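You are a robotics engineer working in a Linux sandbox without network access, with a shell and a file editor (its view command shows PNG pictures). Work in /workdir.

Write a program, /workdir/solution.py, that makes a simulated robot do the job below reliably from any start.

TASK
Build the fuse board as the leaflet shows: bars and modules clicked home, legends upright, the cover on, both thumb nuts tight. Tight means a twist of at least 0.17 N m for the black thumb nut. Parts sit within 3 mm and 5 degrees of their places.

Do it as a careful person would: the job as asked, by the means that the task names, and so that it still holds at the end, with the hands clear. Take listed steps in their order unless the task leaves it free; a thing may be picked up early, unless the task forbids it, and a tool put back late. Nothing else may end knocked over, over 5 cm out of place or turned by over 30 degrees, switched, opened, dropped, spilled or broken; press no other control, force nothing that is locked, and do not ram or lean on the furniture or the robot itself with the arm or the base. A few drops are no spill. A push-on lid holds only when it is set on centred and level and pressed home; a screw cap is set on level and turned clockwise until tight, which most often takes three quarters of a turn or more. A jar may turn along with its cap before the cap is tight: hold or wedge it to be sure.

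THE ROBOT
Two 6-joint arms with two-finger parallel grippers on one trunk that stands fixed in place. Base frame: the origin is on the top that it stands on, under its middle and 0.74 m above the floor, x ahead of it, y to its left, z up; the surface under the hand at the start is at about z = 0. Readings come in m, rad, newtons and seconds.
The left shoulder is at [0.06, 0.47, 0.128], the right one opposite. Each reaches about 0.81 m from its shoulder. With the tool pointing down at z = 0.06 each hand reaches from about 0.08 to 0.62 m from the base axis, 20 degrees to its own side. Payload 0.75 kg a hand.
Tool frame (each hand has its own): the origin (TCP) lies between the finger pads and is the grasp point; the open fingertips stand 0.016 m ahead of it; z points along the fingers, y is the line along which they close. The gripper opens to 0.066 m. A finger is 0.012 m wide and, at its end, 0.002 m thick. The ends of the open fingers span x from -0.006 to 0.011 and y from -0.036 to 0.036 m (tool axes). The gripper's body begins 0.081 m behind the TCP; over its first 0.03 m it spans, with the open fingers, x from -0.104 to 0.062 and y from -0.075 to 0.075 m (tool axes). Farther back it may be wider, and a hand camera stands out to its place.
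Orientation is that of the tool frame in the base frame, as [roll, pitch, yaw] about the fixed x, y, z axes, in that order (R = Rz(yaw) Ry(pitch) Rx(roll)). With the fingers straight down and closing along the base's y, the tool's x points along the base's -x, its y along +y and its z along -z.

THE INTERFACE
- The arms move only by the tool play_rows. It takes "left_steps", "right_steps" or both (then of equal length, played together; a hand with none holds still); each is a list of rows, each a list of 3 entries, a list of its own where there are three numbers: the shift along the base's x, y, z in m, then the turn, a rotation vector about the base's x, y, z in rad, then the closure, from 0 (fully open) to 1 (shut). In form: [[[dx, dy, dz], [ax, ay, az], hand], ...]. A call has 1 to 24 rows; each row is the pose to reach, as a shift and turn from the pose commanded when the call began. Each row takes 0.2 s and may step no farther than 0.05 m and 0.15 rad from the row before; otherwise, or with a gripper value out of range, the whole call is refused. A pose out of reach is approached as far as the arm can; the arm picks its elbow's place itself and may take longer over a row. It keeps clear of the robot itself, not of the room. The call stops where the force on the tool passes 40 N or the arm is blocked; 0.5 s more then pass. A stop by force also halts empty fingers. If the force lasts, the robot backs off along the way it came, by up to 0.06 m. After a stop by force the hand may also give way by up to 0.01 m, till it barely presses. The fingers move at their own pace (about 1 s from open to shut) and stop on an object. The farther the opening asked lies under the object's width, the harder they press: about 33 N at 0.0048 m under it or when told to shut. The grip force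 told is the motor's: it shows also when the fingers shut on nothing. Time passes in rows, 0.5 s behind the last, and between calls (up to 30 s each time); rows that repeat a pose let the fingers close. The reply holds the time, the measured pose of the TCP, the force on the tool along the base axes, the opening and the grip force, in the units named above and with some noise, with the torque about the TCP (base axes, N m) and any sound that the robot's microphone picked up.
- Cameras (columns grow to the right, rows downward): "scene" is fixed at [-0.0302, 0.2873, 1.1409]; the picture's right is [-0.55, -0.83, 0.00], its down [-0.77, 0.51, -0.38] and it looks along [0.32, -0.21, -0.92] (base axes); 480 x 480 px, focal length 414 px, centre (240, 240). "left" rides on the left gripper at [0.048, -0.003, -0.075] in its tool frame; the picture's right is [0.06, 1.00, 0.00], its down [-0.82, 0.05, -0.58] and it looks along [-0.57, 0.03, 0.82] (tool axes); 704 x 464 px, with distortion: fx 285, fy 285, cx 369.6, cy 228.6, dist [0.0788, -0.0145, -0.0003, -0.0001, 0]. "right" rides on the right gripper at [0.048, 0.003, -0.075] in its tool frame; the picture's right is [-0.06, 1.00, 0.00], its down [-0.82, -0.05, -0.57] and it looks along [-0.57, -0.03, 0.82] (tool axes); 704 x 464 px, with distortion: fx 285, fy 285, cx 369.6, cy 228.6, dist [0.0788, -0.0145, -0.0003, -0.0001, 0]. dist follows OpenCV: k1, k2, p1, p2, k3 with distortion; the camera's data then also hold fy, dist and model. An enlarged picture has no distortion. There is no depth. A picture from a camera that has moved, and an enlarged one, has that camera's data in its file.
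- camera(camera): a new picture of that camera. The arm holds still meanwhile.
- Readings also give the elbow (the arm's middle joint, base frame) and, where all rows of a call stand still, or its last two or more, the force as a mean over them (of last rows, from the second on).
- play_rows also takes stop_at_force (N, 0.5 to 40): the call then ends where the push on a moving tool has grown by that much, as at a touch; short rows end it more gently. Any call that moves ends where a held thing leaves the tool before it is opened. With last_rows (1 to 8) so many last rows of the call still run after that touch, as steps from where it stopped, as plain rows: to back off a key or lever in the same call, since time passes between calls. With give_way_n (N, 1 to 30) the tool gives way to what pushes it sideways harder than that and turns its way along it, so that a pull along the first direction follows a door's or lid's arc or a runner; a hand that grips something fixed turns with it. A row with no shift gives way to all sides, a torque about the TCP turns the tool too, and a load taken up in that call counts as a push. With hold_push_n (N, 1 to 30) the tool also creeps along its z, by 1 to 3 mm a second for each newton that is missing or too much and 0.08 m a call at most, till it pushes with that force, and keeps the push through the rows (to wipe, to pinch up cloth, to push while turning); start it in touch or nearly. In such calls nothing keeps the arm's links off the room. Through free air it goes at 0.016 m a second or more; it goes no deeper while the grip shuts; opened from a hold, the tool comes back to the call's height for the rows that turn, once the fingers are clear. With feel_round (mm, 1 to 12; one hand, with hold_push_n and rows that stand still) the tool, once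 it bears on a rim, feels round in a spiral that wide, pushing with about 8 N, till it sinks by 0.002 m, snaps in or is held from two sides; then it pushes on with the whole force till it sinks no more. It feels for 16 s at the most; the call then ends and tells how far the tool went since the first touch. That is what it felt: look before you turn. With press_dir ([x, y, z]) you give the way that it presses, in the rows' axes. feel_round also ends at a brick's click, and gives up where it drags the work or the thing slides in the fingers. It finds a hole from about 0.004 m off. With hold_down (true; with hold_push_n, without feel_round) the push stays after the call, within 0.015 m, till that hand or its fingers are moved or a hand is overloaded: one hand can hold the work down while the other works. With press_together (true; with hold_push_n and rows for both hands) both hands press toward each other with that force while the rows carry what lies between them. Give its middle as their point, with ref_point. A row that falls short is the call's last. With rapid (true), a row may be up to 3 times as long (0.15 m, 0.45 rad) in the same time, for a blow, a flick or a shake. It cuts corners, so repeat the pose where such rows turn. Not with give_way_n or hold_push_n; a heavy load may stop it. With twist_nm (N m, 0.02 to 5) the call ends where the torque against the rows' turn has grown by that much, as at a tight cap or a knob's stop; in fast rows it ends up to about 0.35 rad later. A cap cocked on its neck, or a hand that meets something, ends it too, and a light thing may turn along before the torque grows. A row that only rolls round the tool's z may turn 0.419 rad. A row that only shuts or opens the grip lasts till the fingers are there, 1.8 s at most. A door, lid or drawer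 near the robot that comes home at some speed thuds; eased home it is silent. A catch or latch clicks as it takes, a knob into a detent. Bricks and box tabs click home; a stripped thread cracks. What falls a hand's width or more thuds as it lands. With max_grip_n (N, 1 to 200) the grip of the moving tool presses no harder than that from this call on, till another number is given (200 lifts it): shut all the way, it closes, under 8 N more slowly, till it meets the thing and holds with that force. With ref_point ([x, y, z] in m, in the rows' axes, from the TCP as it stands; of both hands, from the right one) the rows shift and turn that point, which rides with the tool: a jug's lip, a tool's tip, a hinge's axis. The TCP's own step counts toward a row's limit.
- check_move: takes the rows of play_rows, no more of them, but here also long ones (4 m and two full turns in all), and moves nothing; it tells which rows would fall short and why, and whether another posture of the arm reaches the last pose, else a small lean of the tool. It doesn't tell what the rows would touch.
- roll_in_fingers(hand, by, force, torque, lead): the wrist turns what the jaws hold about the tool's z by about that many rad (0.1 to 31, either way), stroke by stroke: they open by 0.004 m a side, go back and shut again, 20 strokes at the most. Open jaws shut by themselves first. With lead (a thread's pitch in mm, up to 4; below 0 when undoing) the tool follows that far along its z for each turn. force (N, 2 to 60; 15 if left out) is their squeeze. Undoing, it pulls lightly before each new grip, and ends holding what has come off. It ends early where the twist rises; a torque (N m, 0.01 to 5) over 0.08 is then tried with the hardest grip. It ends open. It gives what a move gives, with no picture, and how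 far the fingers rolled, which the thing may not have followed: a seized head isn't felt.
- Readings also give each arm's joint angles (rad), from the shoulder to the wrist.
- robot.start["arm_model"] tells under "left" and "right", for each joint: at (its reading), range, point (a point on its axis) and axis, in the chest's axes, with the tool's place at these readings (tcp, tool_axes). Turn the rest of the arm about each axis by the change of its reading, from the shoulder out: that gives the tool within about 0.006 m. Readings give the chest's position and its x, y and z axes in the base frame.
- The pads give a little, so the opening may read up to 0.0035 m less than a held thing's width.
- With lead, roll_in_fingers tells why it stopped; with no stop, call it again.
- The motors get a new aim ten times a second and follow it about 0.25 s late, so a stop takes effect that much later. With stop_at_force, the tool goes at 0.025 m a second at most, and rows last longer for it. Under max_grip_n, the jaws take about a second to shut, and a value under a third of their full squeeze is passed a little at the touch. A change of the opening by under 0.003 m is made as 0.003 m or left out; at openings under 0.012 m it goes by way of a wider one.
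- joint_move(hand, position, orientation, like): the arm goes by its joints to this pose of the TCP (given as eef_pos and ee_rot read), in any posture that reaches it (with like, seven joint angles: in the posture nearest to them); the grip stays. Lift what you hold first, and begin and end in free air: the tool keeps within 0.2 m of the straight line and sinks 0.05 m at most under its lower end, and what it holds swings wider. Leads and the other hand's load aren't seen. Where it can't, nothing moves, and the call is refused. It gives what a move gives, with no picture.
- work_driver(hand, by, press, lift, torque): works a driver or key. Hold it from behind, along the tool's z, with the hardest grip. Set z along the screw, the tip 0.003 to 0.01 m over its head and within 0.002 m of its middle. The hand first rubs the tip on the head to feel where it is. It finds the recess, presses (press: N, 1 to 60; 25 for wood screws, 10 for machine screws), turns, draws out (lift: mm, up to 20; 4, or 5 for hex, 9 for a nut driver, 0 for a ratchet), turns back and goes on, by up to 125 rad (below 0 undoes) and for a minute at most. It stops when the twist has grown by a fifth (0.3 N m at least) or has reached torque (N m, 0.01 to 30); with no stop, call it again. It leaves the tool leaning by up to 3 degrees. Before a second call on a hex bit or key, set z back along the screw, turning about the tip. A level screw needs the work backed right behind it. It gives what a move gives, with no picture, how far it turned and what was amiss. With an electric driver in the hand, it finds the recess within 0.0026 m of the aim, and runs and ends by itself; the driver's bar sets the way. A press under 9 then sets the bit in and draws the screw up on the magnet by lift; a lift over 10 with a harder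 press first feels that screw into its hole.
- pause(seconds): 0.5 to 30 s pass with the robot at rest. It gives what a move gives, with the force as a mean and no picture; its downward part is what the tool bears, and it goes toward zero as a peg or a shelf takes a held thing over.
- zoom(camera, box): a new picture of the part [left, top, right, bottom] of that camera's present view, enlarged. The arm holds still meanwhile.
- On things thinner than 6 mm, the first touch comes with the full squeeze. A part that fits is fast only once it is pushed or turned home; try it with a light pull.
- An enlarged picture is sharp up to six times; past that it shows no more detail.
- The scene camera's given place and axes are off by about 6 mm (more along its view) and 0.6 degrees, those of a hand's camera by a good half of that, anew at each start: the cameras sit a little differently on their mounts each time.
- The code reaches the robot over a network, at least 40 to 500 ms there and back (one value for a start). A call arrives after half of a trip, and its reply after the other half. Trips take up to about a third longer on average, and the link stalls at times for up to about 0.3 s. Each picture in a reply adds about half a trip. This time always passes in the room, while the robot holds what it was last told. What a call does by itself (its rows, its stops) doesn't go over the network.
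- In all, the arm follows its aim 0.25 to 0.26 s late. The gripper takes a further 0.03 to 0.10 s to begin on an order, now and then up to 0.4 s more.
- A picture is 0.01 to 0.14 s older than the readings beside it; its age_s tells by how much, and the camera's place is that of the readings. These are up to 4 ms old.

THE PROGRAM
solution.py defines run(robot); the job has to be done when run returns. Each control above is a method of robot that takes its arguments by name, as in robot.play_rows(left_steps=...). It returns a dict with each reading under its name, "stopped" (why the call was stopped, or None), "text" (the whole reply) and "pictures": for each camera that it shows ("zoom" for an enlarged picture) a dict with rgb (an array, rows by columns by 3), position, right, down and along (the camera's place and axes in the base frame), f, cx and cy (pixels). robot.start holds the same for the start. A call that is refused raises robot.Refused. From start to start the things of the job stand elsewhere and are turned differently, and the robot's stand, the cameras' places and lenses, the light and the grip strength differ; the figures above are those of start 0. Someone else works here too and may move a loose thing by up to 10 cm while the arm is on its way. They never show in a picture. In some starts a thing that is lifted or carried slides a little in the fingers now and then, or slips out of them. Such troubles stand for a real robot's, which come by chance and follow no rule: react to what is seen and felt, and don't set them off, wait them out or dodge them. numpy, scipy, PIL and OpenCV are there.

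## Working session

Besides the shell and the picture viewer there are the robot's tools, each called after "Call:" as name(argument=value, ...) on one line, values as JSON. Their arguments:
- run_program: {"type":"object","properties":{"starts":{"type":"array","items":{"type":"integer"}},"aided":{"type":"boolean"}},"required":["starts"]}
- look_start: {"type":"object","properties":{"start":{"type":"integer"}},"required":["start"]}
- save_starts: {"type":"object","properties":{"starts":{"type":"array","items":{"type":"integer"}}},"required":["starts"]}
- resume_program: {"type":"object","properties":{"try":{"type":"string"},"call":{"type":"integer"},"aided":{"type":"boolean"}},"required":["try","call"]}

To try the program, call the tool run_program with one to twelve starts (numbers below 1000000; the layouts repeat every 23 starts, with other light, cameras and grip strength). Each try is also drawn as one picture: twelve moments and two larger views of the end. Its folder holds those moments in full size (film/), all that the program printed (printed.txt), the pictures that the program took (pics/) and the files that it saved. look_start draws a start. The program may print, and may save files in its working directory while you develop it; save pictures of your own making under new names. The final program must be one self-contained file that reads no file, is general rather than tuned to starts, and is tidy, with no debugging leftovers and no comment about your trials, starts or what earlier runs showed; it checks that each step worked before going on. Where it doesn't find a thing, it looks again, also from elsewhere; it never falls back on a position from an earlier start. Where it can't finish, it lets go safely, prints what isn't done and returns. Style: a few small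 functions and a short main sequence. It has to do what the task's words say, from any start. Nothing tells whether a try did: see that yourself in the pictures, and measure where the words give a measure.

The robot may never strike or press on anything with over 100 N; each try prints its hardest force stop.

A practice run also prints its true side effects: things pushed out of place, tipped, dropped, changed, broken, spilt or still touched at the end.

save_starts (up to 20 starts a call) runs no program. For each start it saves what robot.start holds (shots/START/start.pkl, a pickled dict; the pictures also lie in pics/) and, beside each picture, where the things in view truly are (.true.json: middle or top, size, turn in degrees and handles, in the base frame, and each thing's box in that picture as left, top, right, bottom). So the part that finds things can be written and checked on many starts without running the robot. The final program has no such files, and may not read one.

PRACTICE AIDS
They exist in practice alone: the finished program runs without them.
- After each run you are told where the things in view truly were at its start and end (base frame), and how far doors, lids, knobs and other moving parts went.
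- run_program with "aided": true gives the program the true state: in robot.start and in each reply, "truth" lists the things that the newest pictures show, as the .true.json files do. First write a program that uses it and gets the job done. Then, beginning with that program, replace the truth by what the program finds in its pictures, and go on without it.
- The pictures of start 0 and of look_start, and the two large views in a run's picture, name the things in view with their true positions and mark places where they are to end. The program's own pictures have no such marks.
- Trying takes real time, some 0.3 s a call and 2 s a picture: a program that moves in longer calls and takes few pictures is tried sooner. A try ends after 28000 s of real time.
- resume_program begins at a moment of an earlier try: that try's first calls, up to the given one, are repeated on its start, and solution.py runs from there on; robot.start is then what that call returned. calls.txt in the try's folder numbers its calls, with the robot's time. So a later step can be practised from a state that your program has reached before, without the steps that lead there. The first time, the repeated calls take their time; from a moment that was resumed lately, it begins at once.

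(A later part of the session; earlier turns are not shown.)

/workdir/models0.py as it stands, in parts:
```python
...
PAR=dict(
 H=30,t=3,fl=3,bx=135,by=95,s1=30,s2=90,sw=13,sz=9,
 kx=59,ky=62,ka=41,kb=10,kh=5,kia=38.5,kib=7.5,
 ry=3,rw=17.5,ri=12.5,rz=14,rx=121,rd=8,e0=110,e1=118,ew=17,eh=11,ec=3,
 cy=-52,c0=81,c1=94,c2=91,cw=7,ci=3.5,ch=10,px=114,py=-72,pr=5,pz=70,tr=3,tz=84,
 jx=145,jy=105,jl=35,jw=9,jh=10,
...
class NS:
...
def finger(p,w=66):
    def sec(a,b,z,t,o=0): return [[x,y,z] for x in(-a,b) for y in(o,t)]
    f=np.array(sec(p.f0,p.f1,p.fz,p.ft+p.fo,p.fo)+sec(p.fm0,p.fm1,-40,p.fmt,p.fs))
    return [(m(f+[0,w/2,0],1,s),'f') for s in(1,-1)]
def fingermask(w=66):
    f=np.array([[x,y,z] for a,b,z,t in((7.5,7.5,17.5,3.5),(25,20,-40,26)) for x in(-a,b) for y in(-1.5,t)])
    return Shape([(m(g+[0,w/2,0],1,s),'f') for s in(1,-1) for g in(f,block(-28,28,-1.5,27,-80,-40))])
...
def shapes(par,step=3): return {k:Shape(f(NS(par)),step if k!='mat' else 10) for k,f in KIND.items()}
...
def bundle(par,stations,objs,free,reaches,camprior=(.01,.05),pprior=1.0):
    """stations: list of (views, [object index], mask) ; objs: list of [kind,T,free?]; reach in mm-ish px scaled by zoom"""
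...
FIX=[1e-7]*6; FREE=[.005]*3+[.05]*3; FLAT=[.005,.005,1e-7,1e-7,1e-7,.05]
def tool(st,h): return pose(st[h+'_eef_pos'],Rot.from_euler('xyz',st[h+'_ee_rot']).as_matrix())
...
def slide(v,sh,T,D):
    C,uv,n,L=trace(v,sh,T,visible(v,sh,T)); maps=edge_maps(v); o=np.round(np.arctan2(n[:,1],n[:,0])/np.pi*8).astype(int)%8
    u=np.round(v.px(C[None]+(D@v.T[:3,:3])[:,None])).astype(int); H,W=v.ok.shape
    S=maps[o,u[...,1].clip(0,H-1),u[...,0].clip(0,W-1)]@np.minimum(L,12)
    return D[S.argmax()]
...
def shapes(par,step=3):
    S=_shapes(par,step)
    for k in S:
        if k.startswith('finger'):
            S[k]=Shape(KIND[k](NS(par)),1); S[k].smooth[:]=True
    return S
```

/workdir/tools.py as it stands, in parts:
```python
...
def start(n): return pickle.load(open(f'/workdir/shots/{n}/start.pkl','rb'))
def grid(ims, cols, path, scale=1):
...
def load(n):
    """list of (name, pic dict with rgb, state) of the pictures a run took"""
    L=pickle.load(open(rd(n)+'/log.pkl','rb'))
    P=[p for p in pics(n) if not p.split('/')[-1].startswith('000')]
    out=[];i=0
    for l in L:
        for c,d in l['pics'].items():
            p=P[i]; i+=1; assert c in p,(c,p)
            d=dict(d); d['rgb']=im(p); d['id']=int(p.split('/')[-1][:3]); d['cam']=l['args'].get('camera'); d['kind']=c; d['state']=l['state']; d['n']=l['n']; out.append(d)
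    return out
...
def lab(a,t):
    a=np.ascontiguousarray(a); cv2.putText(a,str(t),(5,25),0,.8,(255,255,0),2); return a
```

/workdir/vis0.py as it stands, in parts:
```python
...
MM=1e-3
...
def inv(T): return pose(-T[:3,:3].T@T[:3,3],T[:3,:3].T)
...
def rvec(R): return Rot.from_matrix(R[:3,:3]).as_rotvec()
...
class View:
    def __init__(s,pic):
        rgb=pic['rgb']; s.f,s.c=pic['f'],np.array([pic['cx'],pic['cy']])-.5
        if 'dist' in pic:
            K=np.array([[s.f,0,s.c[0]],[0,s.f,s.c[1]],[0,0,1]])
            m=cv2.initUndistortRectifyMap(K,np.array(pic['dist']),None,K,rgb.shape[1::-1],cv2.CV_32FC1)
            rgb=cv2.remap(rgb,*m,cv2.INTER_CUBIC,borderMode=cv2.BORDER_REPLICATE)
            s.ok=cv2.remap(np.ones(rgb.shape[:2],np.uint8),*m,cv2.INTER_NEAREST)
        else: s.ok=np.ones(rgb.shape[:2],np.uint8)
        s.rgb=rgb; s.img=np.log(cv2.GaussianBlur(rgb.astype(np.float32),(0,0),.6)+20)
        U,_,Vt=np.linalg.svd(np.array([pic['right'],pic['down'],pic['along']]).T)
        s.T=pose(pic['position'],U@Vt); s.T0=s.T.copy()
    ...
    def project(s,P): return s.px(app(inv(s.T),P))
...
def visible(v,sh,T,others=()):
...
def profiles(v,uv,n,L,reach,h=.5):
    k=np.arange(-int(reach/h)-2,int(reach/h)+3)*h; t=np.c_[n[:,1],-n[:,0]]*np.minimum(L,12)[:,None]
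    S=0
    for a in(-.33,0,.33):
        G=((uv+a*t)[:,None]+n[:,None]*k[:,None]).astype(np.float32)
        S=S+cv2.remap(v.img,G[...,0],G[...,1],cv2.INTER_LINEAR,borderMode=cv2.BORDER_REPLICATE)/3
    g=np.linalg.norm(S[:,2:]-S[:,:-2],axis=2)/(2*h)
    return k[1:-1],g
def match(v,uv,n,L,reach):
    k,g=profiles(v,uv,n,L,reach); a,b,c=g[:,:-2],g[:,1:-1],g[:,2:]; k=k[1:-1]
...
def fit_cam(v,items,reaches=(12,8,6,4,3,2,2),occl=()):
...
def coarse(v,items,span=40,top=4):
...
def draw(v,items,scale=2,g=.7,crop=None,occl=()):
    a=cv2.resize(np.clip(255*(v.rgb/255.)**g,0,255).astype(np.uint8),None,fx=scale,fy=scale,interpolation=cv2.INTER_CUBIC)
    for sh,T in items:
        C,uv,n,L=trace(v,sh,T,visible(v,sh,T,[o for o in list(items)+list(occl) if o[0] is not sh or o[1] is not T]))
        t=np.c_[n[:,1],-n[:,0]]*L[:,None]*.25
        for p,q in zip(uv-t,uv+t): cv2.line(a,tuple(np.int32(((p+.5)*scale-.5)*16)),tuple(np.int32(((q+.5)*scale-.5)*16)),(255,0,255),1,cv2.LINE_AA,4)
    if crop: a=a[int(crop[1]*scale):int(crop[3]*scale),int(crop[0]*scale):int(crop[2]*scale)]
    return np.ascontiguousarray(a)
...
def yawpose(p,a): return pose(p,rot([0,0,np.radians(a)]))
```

```bash
cd /workdir; python3 - <<'E'
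s=open('vis0.py').read()
s=s.replace("s.img=np.log(cv2.GaussianBlur(rgb.astype(np.float32),(0,0),.6)+20)","s.lin=cv2.GaussianBlur(rgb.astype(np.float32),(0,0),.6); s.img=np.log(s.lin+20)")
s=s.replace("cv2.remap(v.img,G","cv2.remap(v.lin,G")
s=s.replace("    return k[1:-1],g\n","    return k[1:-1],g/(S.mean((1,2))[:,None]+20)\n")
open('vis0.py','w').write(s)
s=open('models0.py').read()
s=s.replace("sec(p.fm0,p.fm1,-40,p.fmt,p.fs)","sec(p.fm0,p.fm1,-14,p.fmt,p.fs)")
open('models0.py','w').write(s)
E
cat > t2.py <<'E'
from tools import *; from models0 import *
par=dict(PAR); par.update(f0=3.3,f1=8.3,fm0=12,fm1=14,fs=2,fmt=14.5,ft=1.3); objs=[['finger',np.eye(4),FIX]]
def restrict(v,T):
    uv=v.project(np.array([[0,0,-8.]])*MM); v.ok[int(uv[0,1]):]=0
S=shapes(par); g=np.arange(-10,10.1,.7)*MM; G=np.array([[x,y,z] for x in g for y in g for z in g[::2]])
D=load(7); d=D[[d['id'] for d in D].index(29)]
v=View(d); v.T=inv(tool(d['state'],'left'))@v.T; v.T0=v.T.copy(); v.T[:3,3]-=slide(v,S['finger'],np.eye(4),G)
bundle(par,[([v],[0],None)],objs,['fm0','fmt','ft','f0'],[4,3,3,2,2,1.5,1.5],(.003,.0001),.5)
print((v.T-v.T0)[:3,3]*1000); S=shapes(par); z=draw(v,[(S['finger'],np.eye(4))],1,.5)
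st=[]
for n in range(23):
    for h in('left','right'):
        s=start(n); v=View(s['pictures'][h]); v.T=inv(tool(s,h))@v.T; v.T0=v.T.copy(); v.ok[270:]=0; v.ok[:,:190]=0; v.ok[:,550:]=0; st.append(([v],[0],None))
        v.T[:3,3]-=slide(v,S['finger'],np.eye(4),G)
def mean():
    D=np.array([np.r_[(s[0][0].T-s[0][0].T0)[:3,3]*1000,np.degrees(rvec(s[0][0].T@inv(s[0][0].T0)))] for s in st]); print(np.median(D,0).round(2),D.mean(0).round(2),D.std(0).round(2)); return D
mean()
bundle(par,st,objs,['fm0','fmt'],[4,3,3,2,2],(.003,.001),.3)
D=mean(); print(D[:,:3].round(0).T); S=shapes(par)
grid([z]+[draw(st[i][0][0],[(S['finger'],np.eye(4))],2,.5,(190,130,550,290)) for i in range(5)],2,'v/a.png')
pickle.dump(par,open('par.pkl','wb'))
E
python3 t2.py
```

```text
reach 4 rms 0.522 weight 70
reach 3 rms 0.286 weight 79
reach 3 rms 0.286 weight 78
reach 2 rms 0.246 weight 74
reach 2 rms 0.242 weight 75
reach 1.5 rms 0.220 weight 71
reach 1.5 rms 0.218 weight 71
fm0=10.85(0.12) fmt=15.08(0.45) ft=1.31(0.36) f0=1.98(0.12)
[-1.51406671 -1.93822189 -1.50047379]
[-1.9 -0.5  0.2  0.   0.   0. ] [-1.26 -0.24  0.87  0.    0.    0.  ] [2.87 2.63 3.29 0.   0.   0.  ]
reach 4 rms 0.293 weight 2291
reach 3 rms 0.236 weight 2220
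reach 3 rms 0.223 weight 2273
reach 2 rms 0.175 weight 2067
reach 2 rms 0.169 weight 2099
fm0=10.71(0.05) fmt=15.42(0.06)
[-1.56 -0.49  0.14  0.02  0.   -0.03] [-1.2  -0.25  0.42  0.01  0.   -0.01] [2.86 2.65 3.23 0.06 0.01 0.1 ]
[[ 0. -6.  2. -4. -1.  2. -2. -2.  2. -4. -5. -4. -3.  0.  3. -5.  0. -4.
   6.  2. -3.  3. -9. -3.  0.  0. -2. -2.  2. -1. -1.  2. -3.  0. -2. -2.
  -4. -2. -3.  4.  1. -1. -4.  1. -3. -2.]
 [ 1. -0. -3. -5.  1.  0. -3. -2.  1. -0.  1.  6. -1. -3.  2. -3. -4.  1.
   3. -1.  1. -1. -1. -3.  1. -1. -2. -2. -0. -1. -1. -0.  1.  4. -1. -2.
  -4. -4.  2.  8. -2. -0.  3.  4.  2. -2.]
 [-2.  2. -4.  3. -0. -4. -2. -2.  1.  7.  4.  4.  2. -1.  1.  0. -2.  2.
  -5.  2. -4. -3.  3. -1. -0.  2. -1.  2. -3.  5.  1. -4.  4.  1.  0. -1.
   7.  8. -7. -0. -1.  1. -3. -0.  5.  0.]]
```

View /workdir/v/a.png

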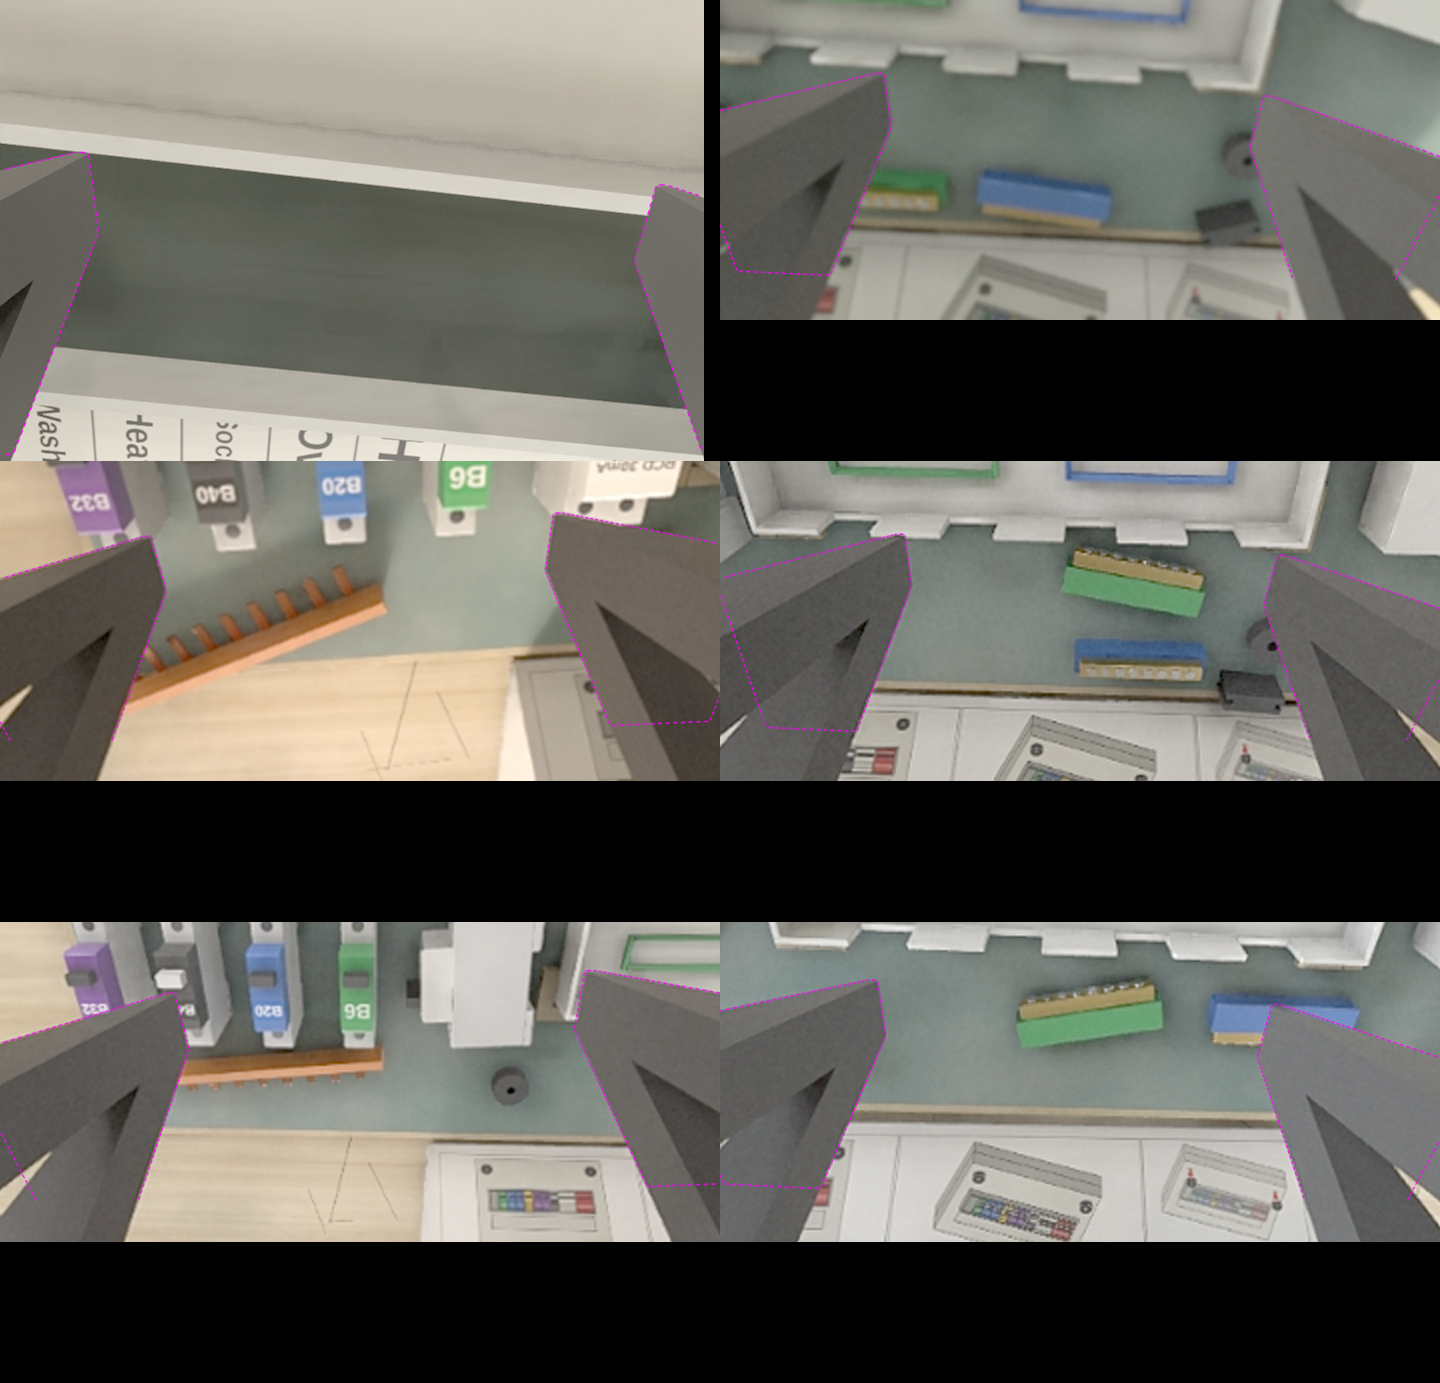

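```bash
cd /workdir; cat > dev1.py <<'E'
from tools import *; from models0 import *
def mount(par,s,h):
    S=shapes(par); g=np.arange(-10,10.1,.7)*MM; G=np.array([[x,y,z] for x in g for y in g for z in g[::2]])
    v=View(s['pictures'][h]); v.T=inv(tool(s,h))@v.T; v.ok[270:]=0; v.ok[:,:190]=0; v.ok[:,550:]=0
    v.T[:3,3]-=slide(v,S['finger'],np.eye(4),G); T=v.T.copy(); return T
def stations(run,st,par):
    D=load(run); M={h:mount(par,start(st),h) for h in('left','right')}; out=[]
    for d in D:
        if d['cam']=='scene': continue
        v=View(d); v.id=(run,d['id']); v.state=d['state']; v.hand=d['cam']; v.M=M[d['cam']]
        v.T=tool(d['state'],d['cam'])@v.M; v.T0=v.T.copy(); v.w=d['state'][d['cam']+'_grip_width']*1000
        if d['kind']=='zoom': out[-1].append(v)
        else: out.append([v])
    for vs in out:
        F=fingermask(vs[0].w)
        for v in vs:
            for V in F.verts:
                C=app(inv(v.M),V); cv2.fillConvexPoly(v.ok,cv2.convexHull(v.px(C).clip(-3000,3000).astype(np.int32)),0) if C[:,2].min()>.003 else None
            if v is vs[0]:
                c=v.px(app(inv(v.M),np.array([[20,-v.w/2,-40],[20,v.w/2,-40]])*MM)); y=int(c[:,1].min())-25
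                v.ok[y:,:max(0,int(c[0,0])+30)]=0; v.ok[y:,int(c[1,0])-30:]=0
    return out
E
cat > t5.py <<'E'
from dev1 import *
par=pickle.load(open('par.pkl','rb')); par.update(f0=1,f1=9.3,fm0=9.7,fm1=15)
S=shapes(par); B=yawpose([.305,.045,.009],-90)
A=stations(4,13,par)+stations(5,20,par)+stations(7,13,par); keep=[]
for vs in A:
    v=vs[0]; n=len(visible(v,S['box'],B)); d=np.linalg.norm(v.T[:3,3]-B[:3,3])
    if n<500 or d>.36 or v.w<60: continue
    res=[]
    for T in coarse(v,[(S['box'],B)],30):
        v.T=T; res.append((fit_cam(v,[(S['box'],B)],(8,6,4,3,2,2))[0],v.T))
    sc,T=max(res,key=lambda a:a[0])
    for u in vs: u.T=T.copy()
    print(v.id,v.hand,n,round(sc,2),np.round((v.T-v.T0)[:3,3]*1000,1),np.degrees(rvec(v.T@inv(v.T0))).round(1))
    keep.append(vs)
pickle.dump((par,[[ (v.id,v.T) for v in vs] for vs in keep]),open('boxcams.pkl','wb'))
grid([lab(draw(vs[0],[(S['box'],B),(S['mat'],B)],1,.7,(100,0,640,330)),vs[0].id) for vs in keep[4:16]],4,'v/a.png',.9)
E
time python3 t5.py
```

```text
(4, 3) right 1956 0.54 [-2.   7.9  0.7] [ 0.4 -0.8  1.5]
(4, 9) right 1948 0.57 [-3.7  7.1 -2. ] [ 0.2 -1.2  1.4]
(4, 11) right 1963 0.41 [ 2.9  1.3 -0.5] [ 1.2 -0.7  2.3]
(4, 14) right 1291 0.44 [0.2 1.3 2. ] [ 1.2 -1.   1.6]
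(5, 33) left 1366 0.45 [-1.5  2.4 -5.8] [ 1.6 -2.1 -2. ]
(5, 37) left 584 0.61 [-3.4  1.7 -1.5] [ 0.8 -3.  -3. ]
(5, 41) left 1038 0.49 [ 3.4 -4.4 -8.5] [ 0.2 -0.8 -2.4]
(5, 62) left 2527 0.5 [-3.   1.4  0.3] [ 0.8 -2.6 -1.7]
(5, 65) left 2161 0.58 [1.2 3.1 2.2] [ 0.1 -1.7 -1.8]
(5, 67) left 2241 0.46 [ 6.6 -1.4 -3.2] [ 1.1 -0.8 -2. ]
(5, 70) left 1899 0.53 [5.2 7.9 0.4] [-1.  -0.9 -2.3]
(5, 72) left 2311 0.45 [-4.3  2.6 -4.9] [-0.1 -2.6 -1.7]
(5, 76) left 2052 0.55 [5.  2.4 0.5] [ 0.4 -1.4 -2.7]
(5, 80) left 2321 0.45 [1.1 0.7 0.8] [ 0.5 -1.5 -2.3]
(5, 85) right 2560 0.47 [3.7 5.6 6.8] [ 0.9  4.7 -4.3]
(5, 87) right 2257 0.57 [-0.2  4.5  1.4] [ 1.9  4.4 -5.1]
(5, 90) right 2236 0.41 [ 7.   4.8 -2.2] [ 1.1  5.  -3.8]
(5, 104) right 1259 0.48 [  9.7  -6.1 -10.1] [ 4.4  2.8 -3.6]
(7, 52) left 600 0.64 [ 2.3 -1.5 -7.6] [-3.1  1.9  2.6]
(7, 56) left 1560 0.49 [1.5 8.8 4.2] [-2.3  0.3  3.6]
(7, 59) left 1328 0.51 [7.4 2.5 3.8] [-0.8  4.2  2.6]
(7, 63) left 2199 0.45 [-0.3  0.4 -4.8] [-3.4  0.6  3.1]
(7, 66) left 1937 0.52 [-5.8  8.3  1.2] [-2.5 -0.1  1.2]
(7, 70) left 1564 0.46 [  9.2   5.9 -10.3] [-2.4  4.2  1.4]
(7, 73) left 2307 0.54 [-2.9  4.2 -0.8] [1.  2.4 2.6]
(7, 80) left 1564 0.4 [ 8.6 -3.2  5.3] [-0.3  2.6  0.7]
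(7, 84) left 1857 0.51 [10.   3.7  4.8] [-1.   4.9  2.3]
(7, 87) left 1609 0.45 [0.4 0.7 2.9] [0.3 3.  3.4]
(7, 92) left 1818 0.5 [-0.9  1.9 -4.3] [-1.4  1.7  2. ]
(7, 97) left 990 0.44 [10.  -1.8  2.5] [0.7 3.6 2.6]
(7, 102) right 1425 0.5 [9.3 4.3 4.6] [-0.4  1.7  1.9]
(7, 106) right 2456 0.39 [ 1.5  6.1 -6.4] [ 0.5 -0.6  0.8]
(7, 109) right 2132 0.6 [-3.1  7.   1. ] [-0.3 -1.1  2. ]
(7, 113) right 1794 0.41 [3.5 5.9 5.7] [-0.4 -0.7  1.8]
(7, 116) right 1749 0.54 [3.8 0.2 0.8] [0.5 0.1 2.8]
real	0m26.211s
user	0m36.237s
sys	0m1.940s
```

View /workdir/v/a.png

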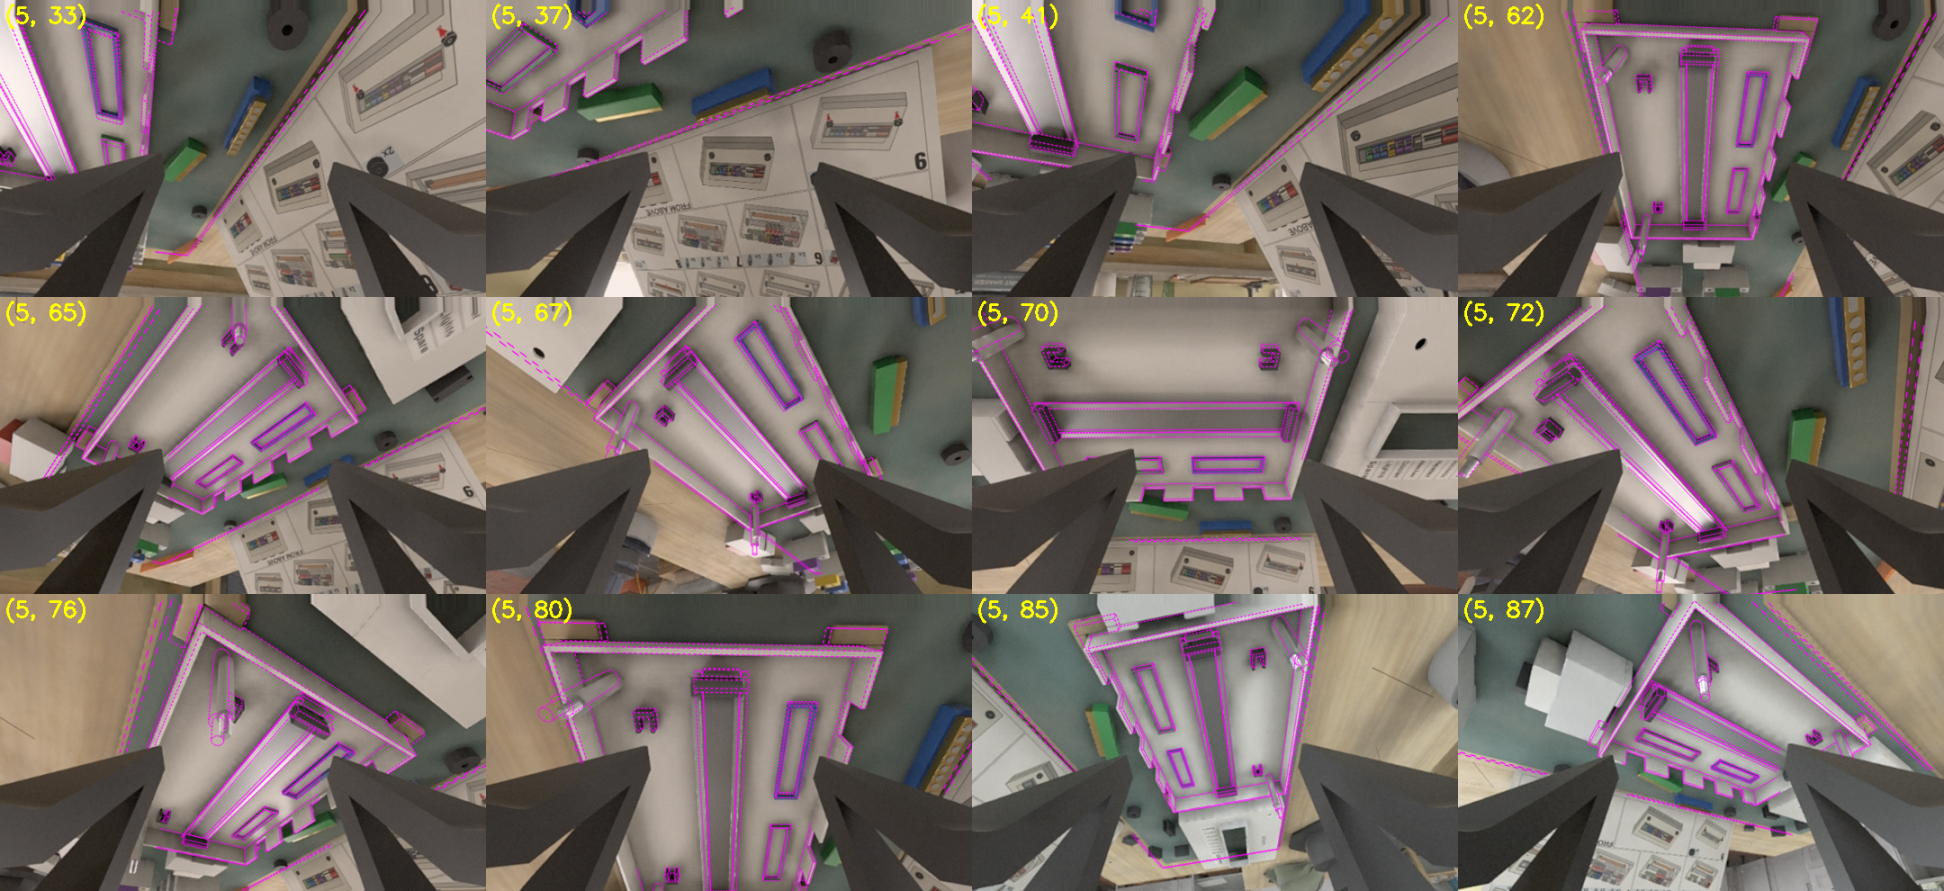

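```bash
cd /workdir; cat >> dev1.py <<'E'
def allstations(par,camfile):
    A=stations(4,13,par)+stations(5,20,par)+stations(7,13,par); C={c[0][0]:c[0][1] for c in camfile}
    out=[]
    for vs in A:
        if vs[0].id in C:
            for v in vs: v.T=C[vs[0].id].copy()
            out.append(vs)
    return out
E
cat > t6.py <<'E'
from dev1 import *
par,cf=pickle.load(open('boxcams.pkl','rb')); par.update(pz=63,tz=76,my1=210,my0=-115)
B=yawpose([.305,.045,.009],-90); K=allstations(par,cf)
free='H t s1 s2 sw sz kx ky ka kb kh kia kib ry rw ri rz rx e0 e1 ew eh ec cy c0 c1 c2 cw ci ch px py pr pz tr tz jx jy jl jw jh by'.split()
st=[(vs,[0],None) for vs in K]; objs=[['box',B,FIX]]
bundle(par,st,objs,free,[5,4,4,3,3,2,2,2,1.5,1.5],pprior=.3)
pickle.dump((par,[[ (v.id,v.T) for v in vs] for vs in K]),open('boxcams2.pkl','wb'))
S=shapes(par); Z=[vs[1] for vs in K if len(vs)>1]
grid([lab(draw(v,[(S['box'],B)],1,.7),v.id) for v in Z if v.id in((5,73),(5,77),(7,60),(7,67),(7,74),(7,85),(7,93),(7,110),(7,117))],3,'v/a.png',.9)
E
time python3 t6.py
```

```text
reach 5 rms 0.836 weight 21842
reach 4 rms 0.646 weight 21913
reach 4 rms 0.605 weight 23044
reach 3 rms 0.484 weight 21216
reach 3 rms 0.470 weight 21673
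reach 2 rms 0.355 weight 18115
reach 2 rms 0.347 weight 18300
reach 2 rms 0.344 weight 18345
reach 1.5 rms 0.280 weight 15853
reach 1.5 rms 0.279 weight 15893
H=29.04(0.03) t=2.96(0.01) s1=29.97(0.05) s2=89.98(0.06) sw=13.13(0.03) sz=7.12(0.04) kx=58.01(0.02) ky=61.14(0.02) ka=41.52(0.02) kb=10.53(0.01) kh=5.00(0.02) kia=38.42(0.03) kib=7.53(0.01) ry=0.11(0.02) rw=17.50(0.01) ri=11.58(0.01) rz=14.70(0.02) rx=119.62(0.05) e0=109.06(0.03) e1=117.81(0.03) ew=16.61(0.04) eh=12.19(0.06) ec=1.65(0.04) cy=-52.07(0.03) c0=80.03(0.04) c1=94.51(0.03) c2=90.61(0.07) cw=6.66(0.02) ci=3.59(0.03) ch=11.78(0.05) px=113.28(0.03) py=-72.59(0.05) pr=4.48(0.02) pz=61.86(0.08) tr=2.62(0.02) tz=72.87(0.08) jx=146.49(0.04) jy=106.69(0.05) jl=33.93(0.06) jw=11.18(0.05) jh=5.67(0.06) by=95.18(0.03)
real	0m18.504s
user	0m29.084s
sys	0m1.340s
```

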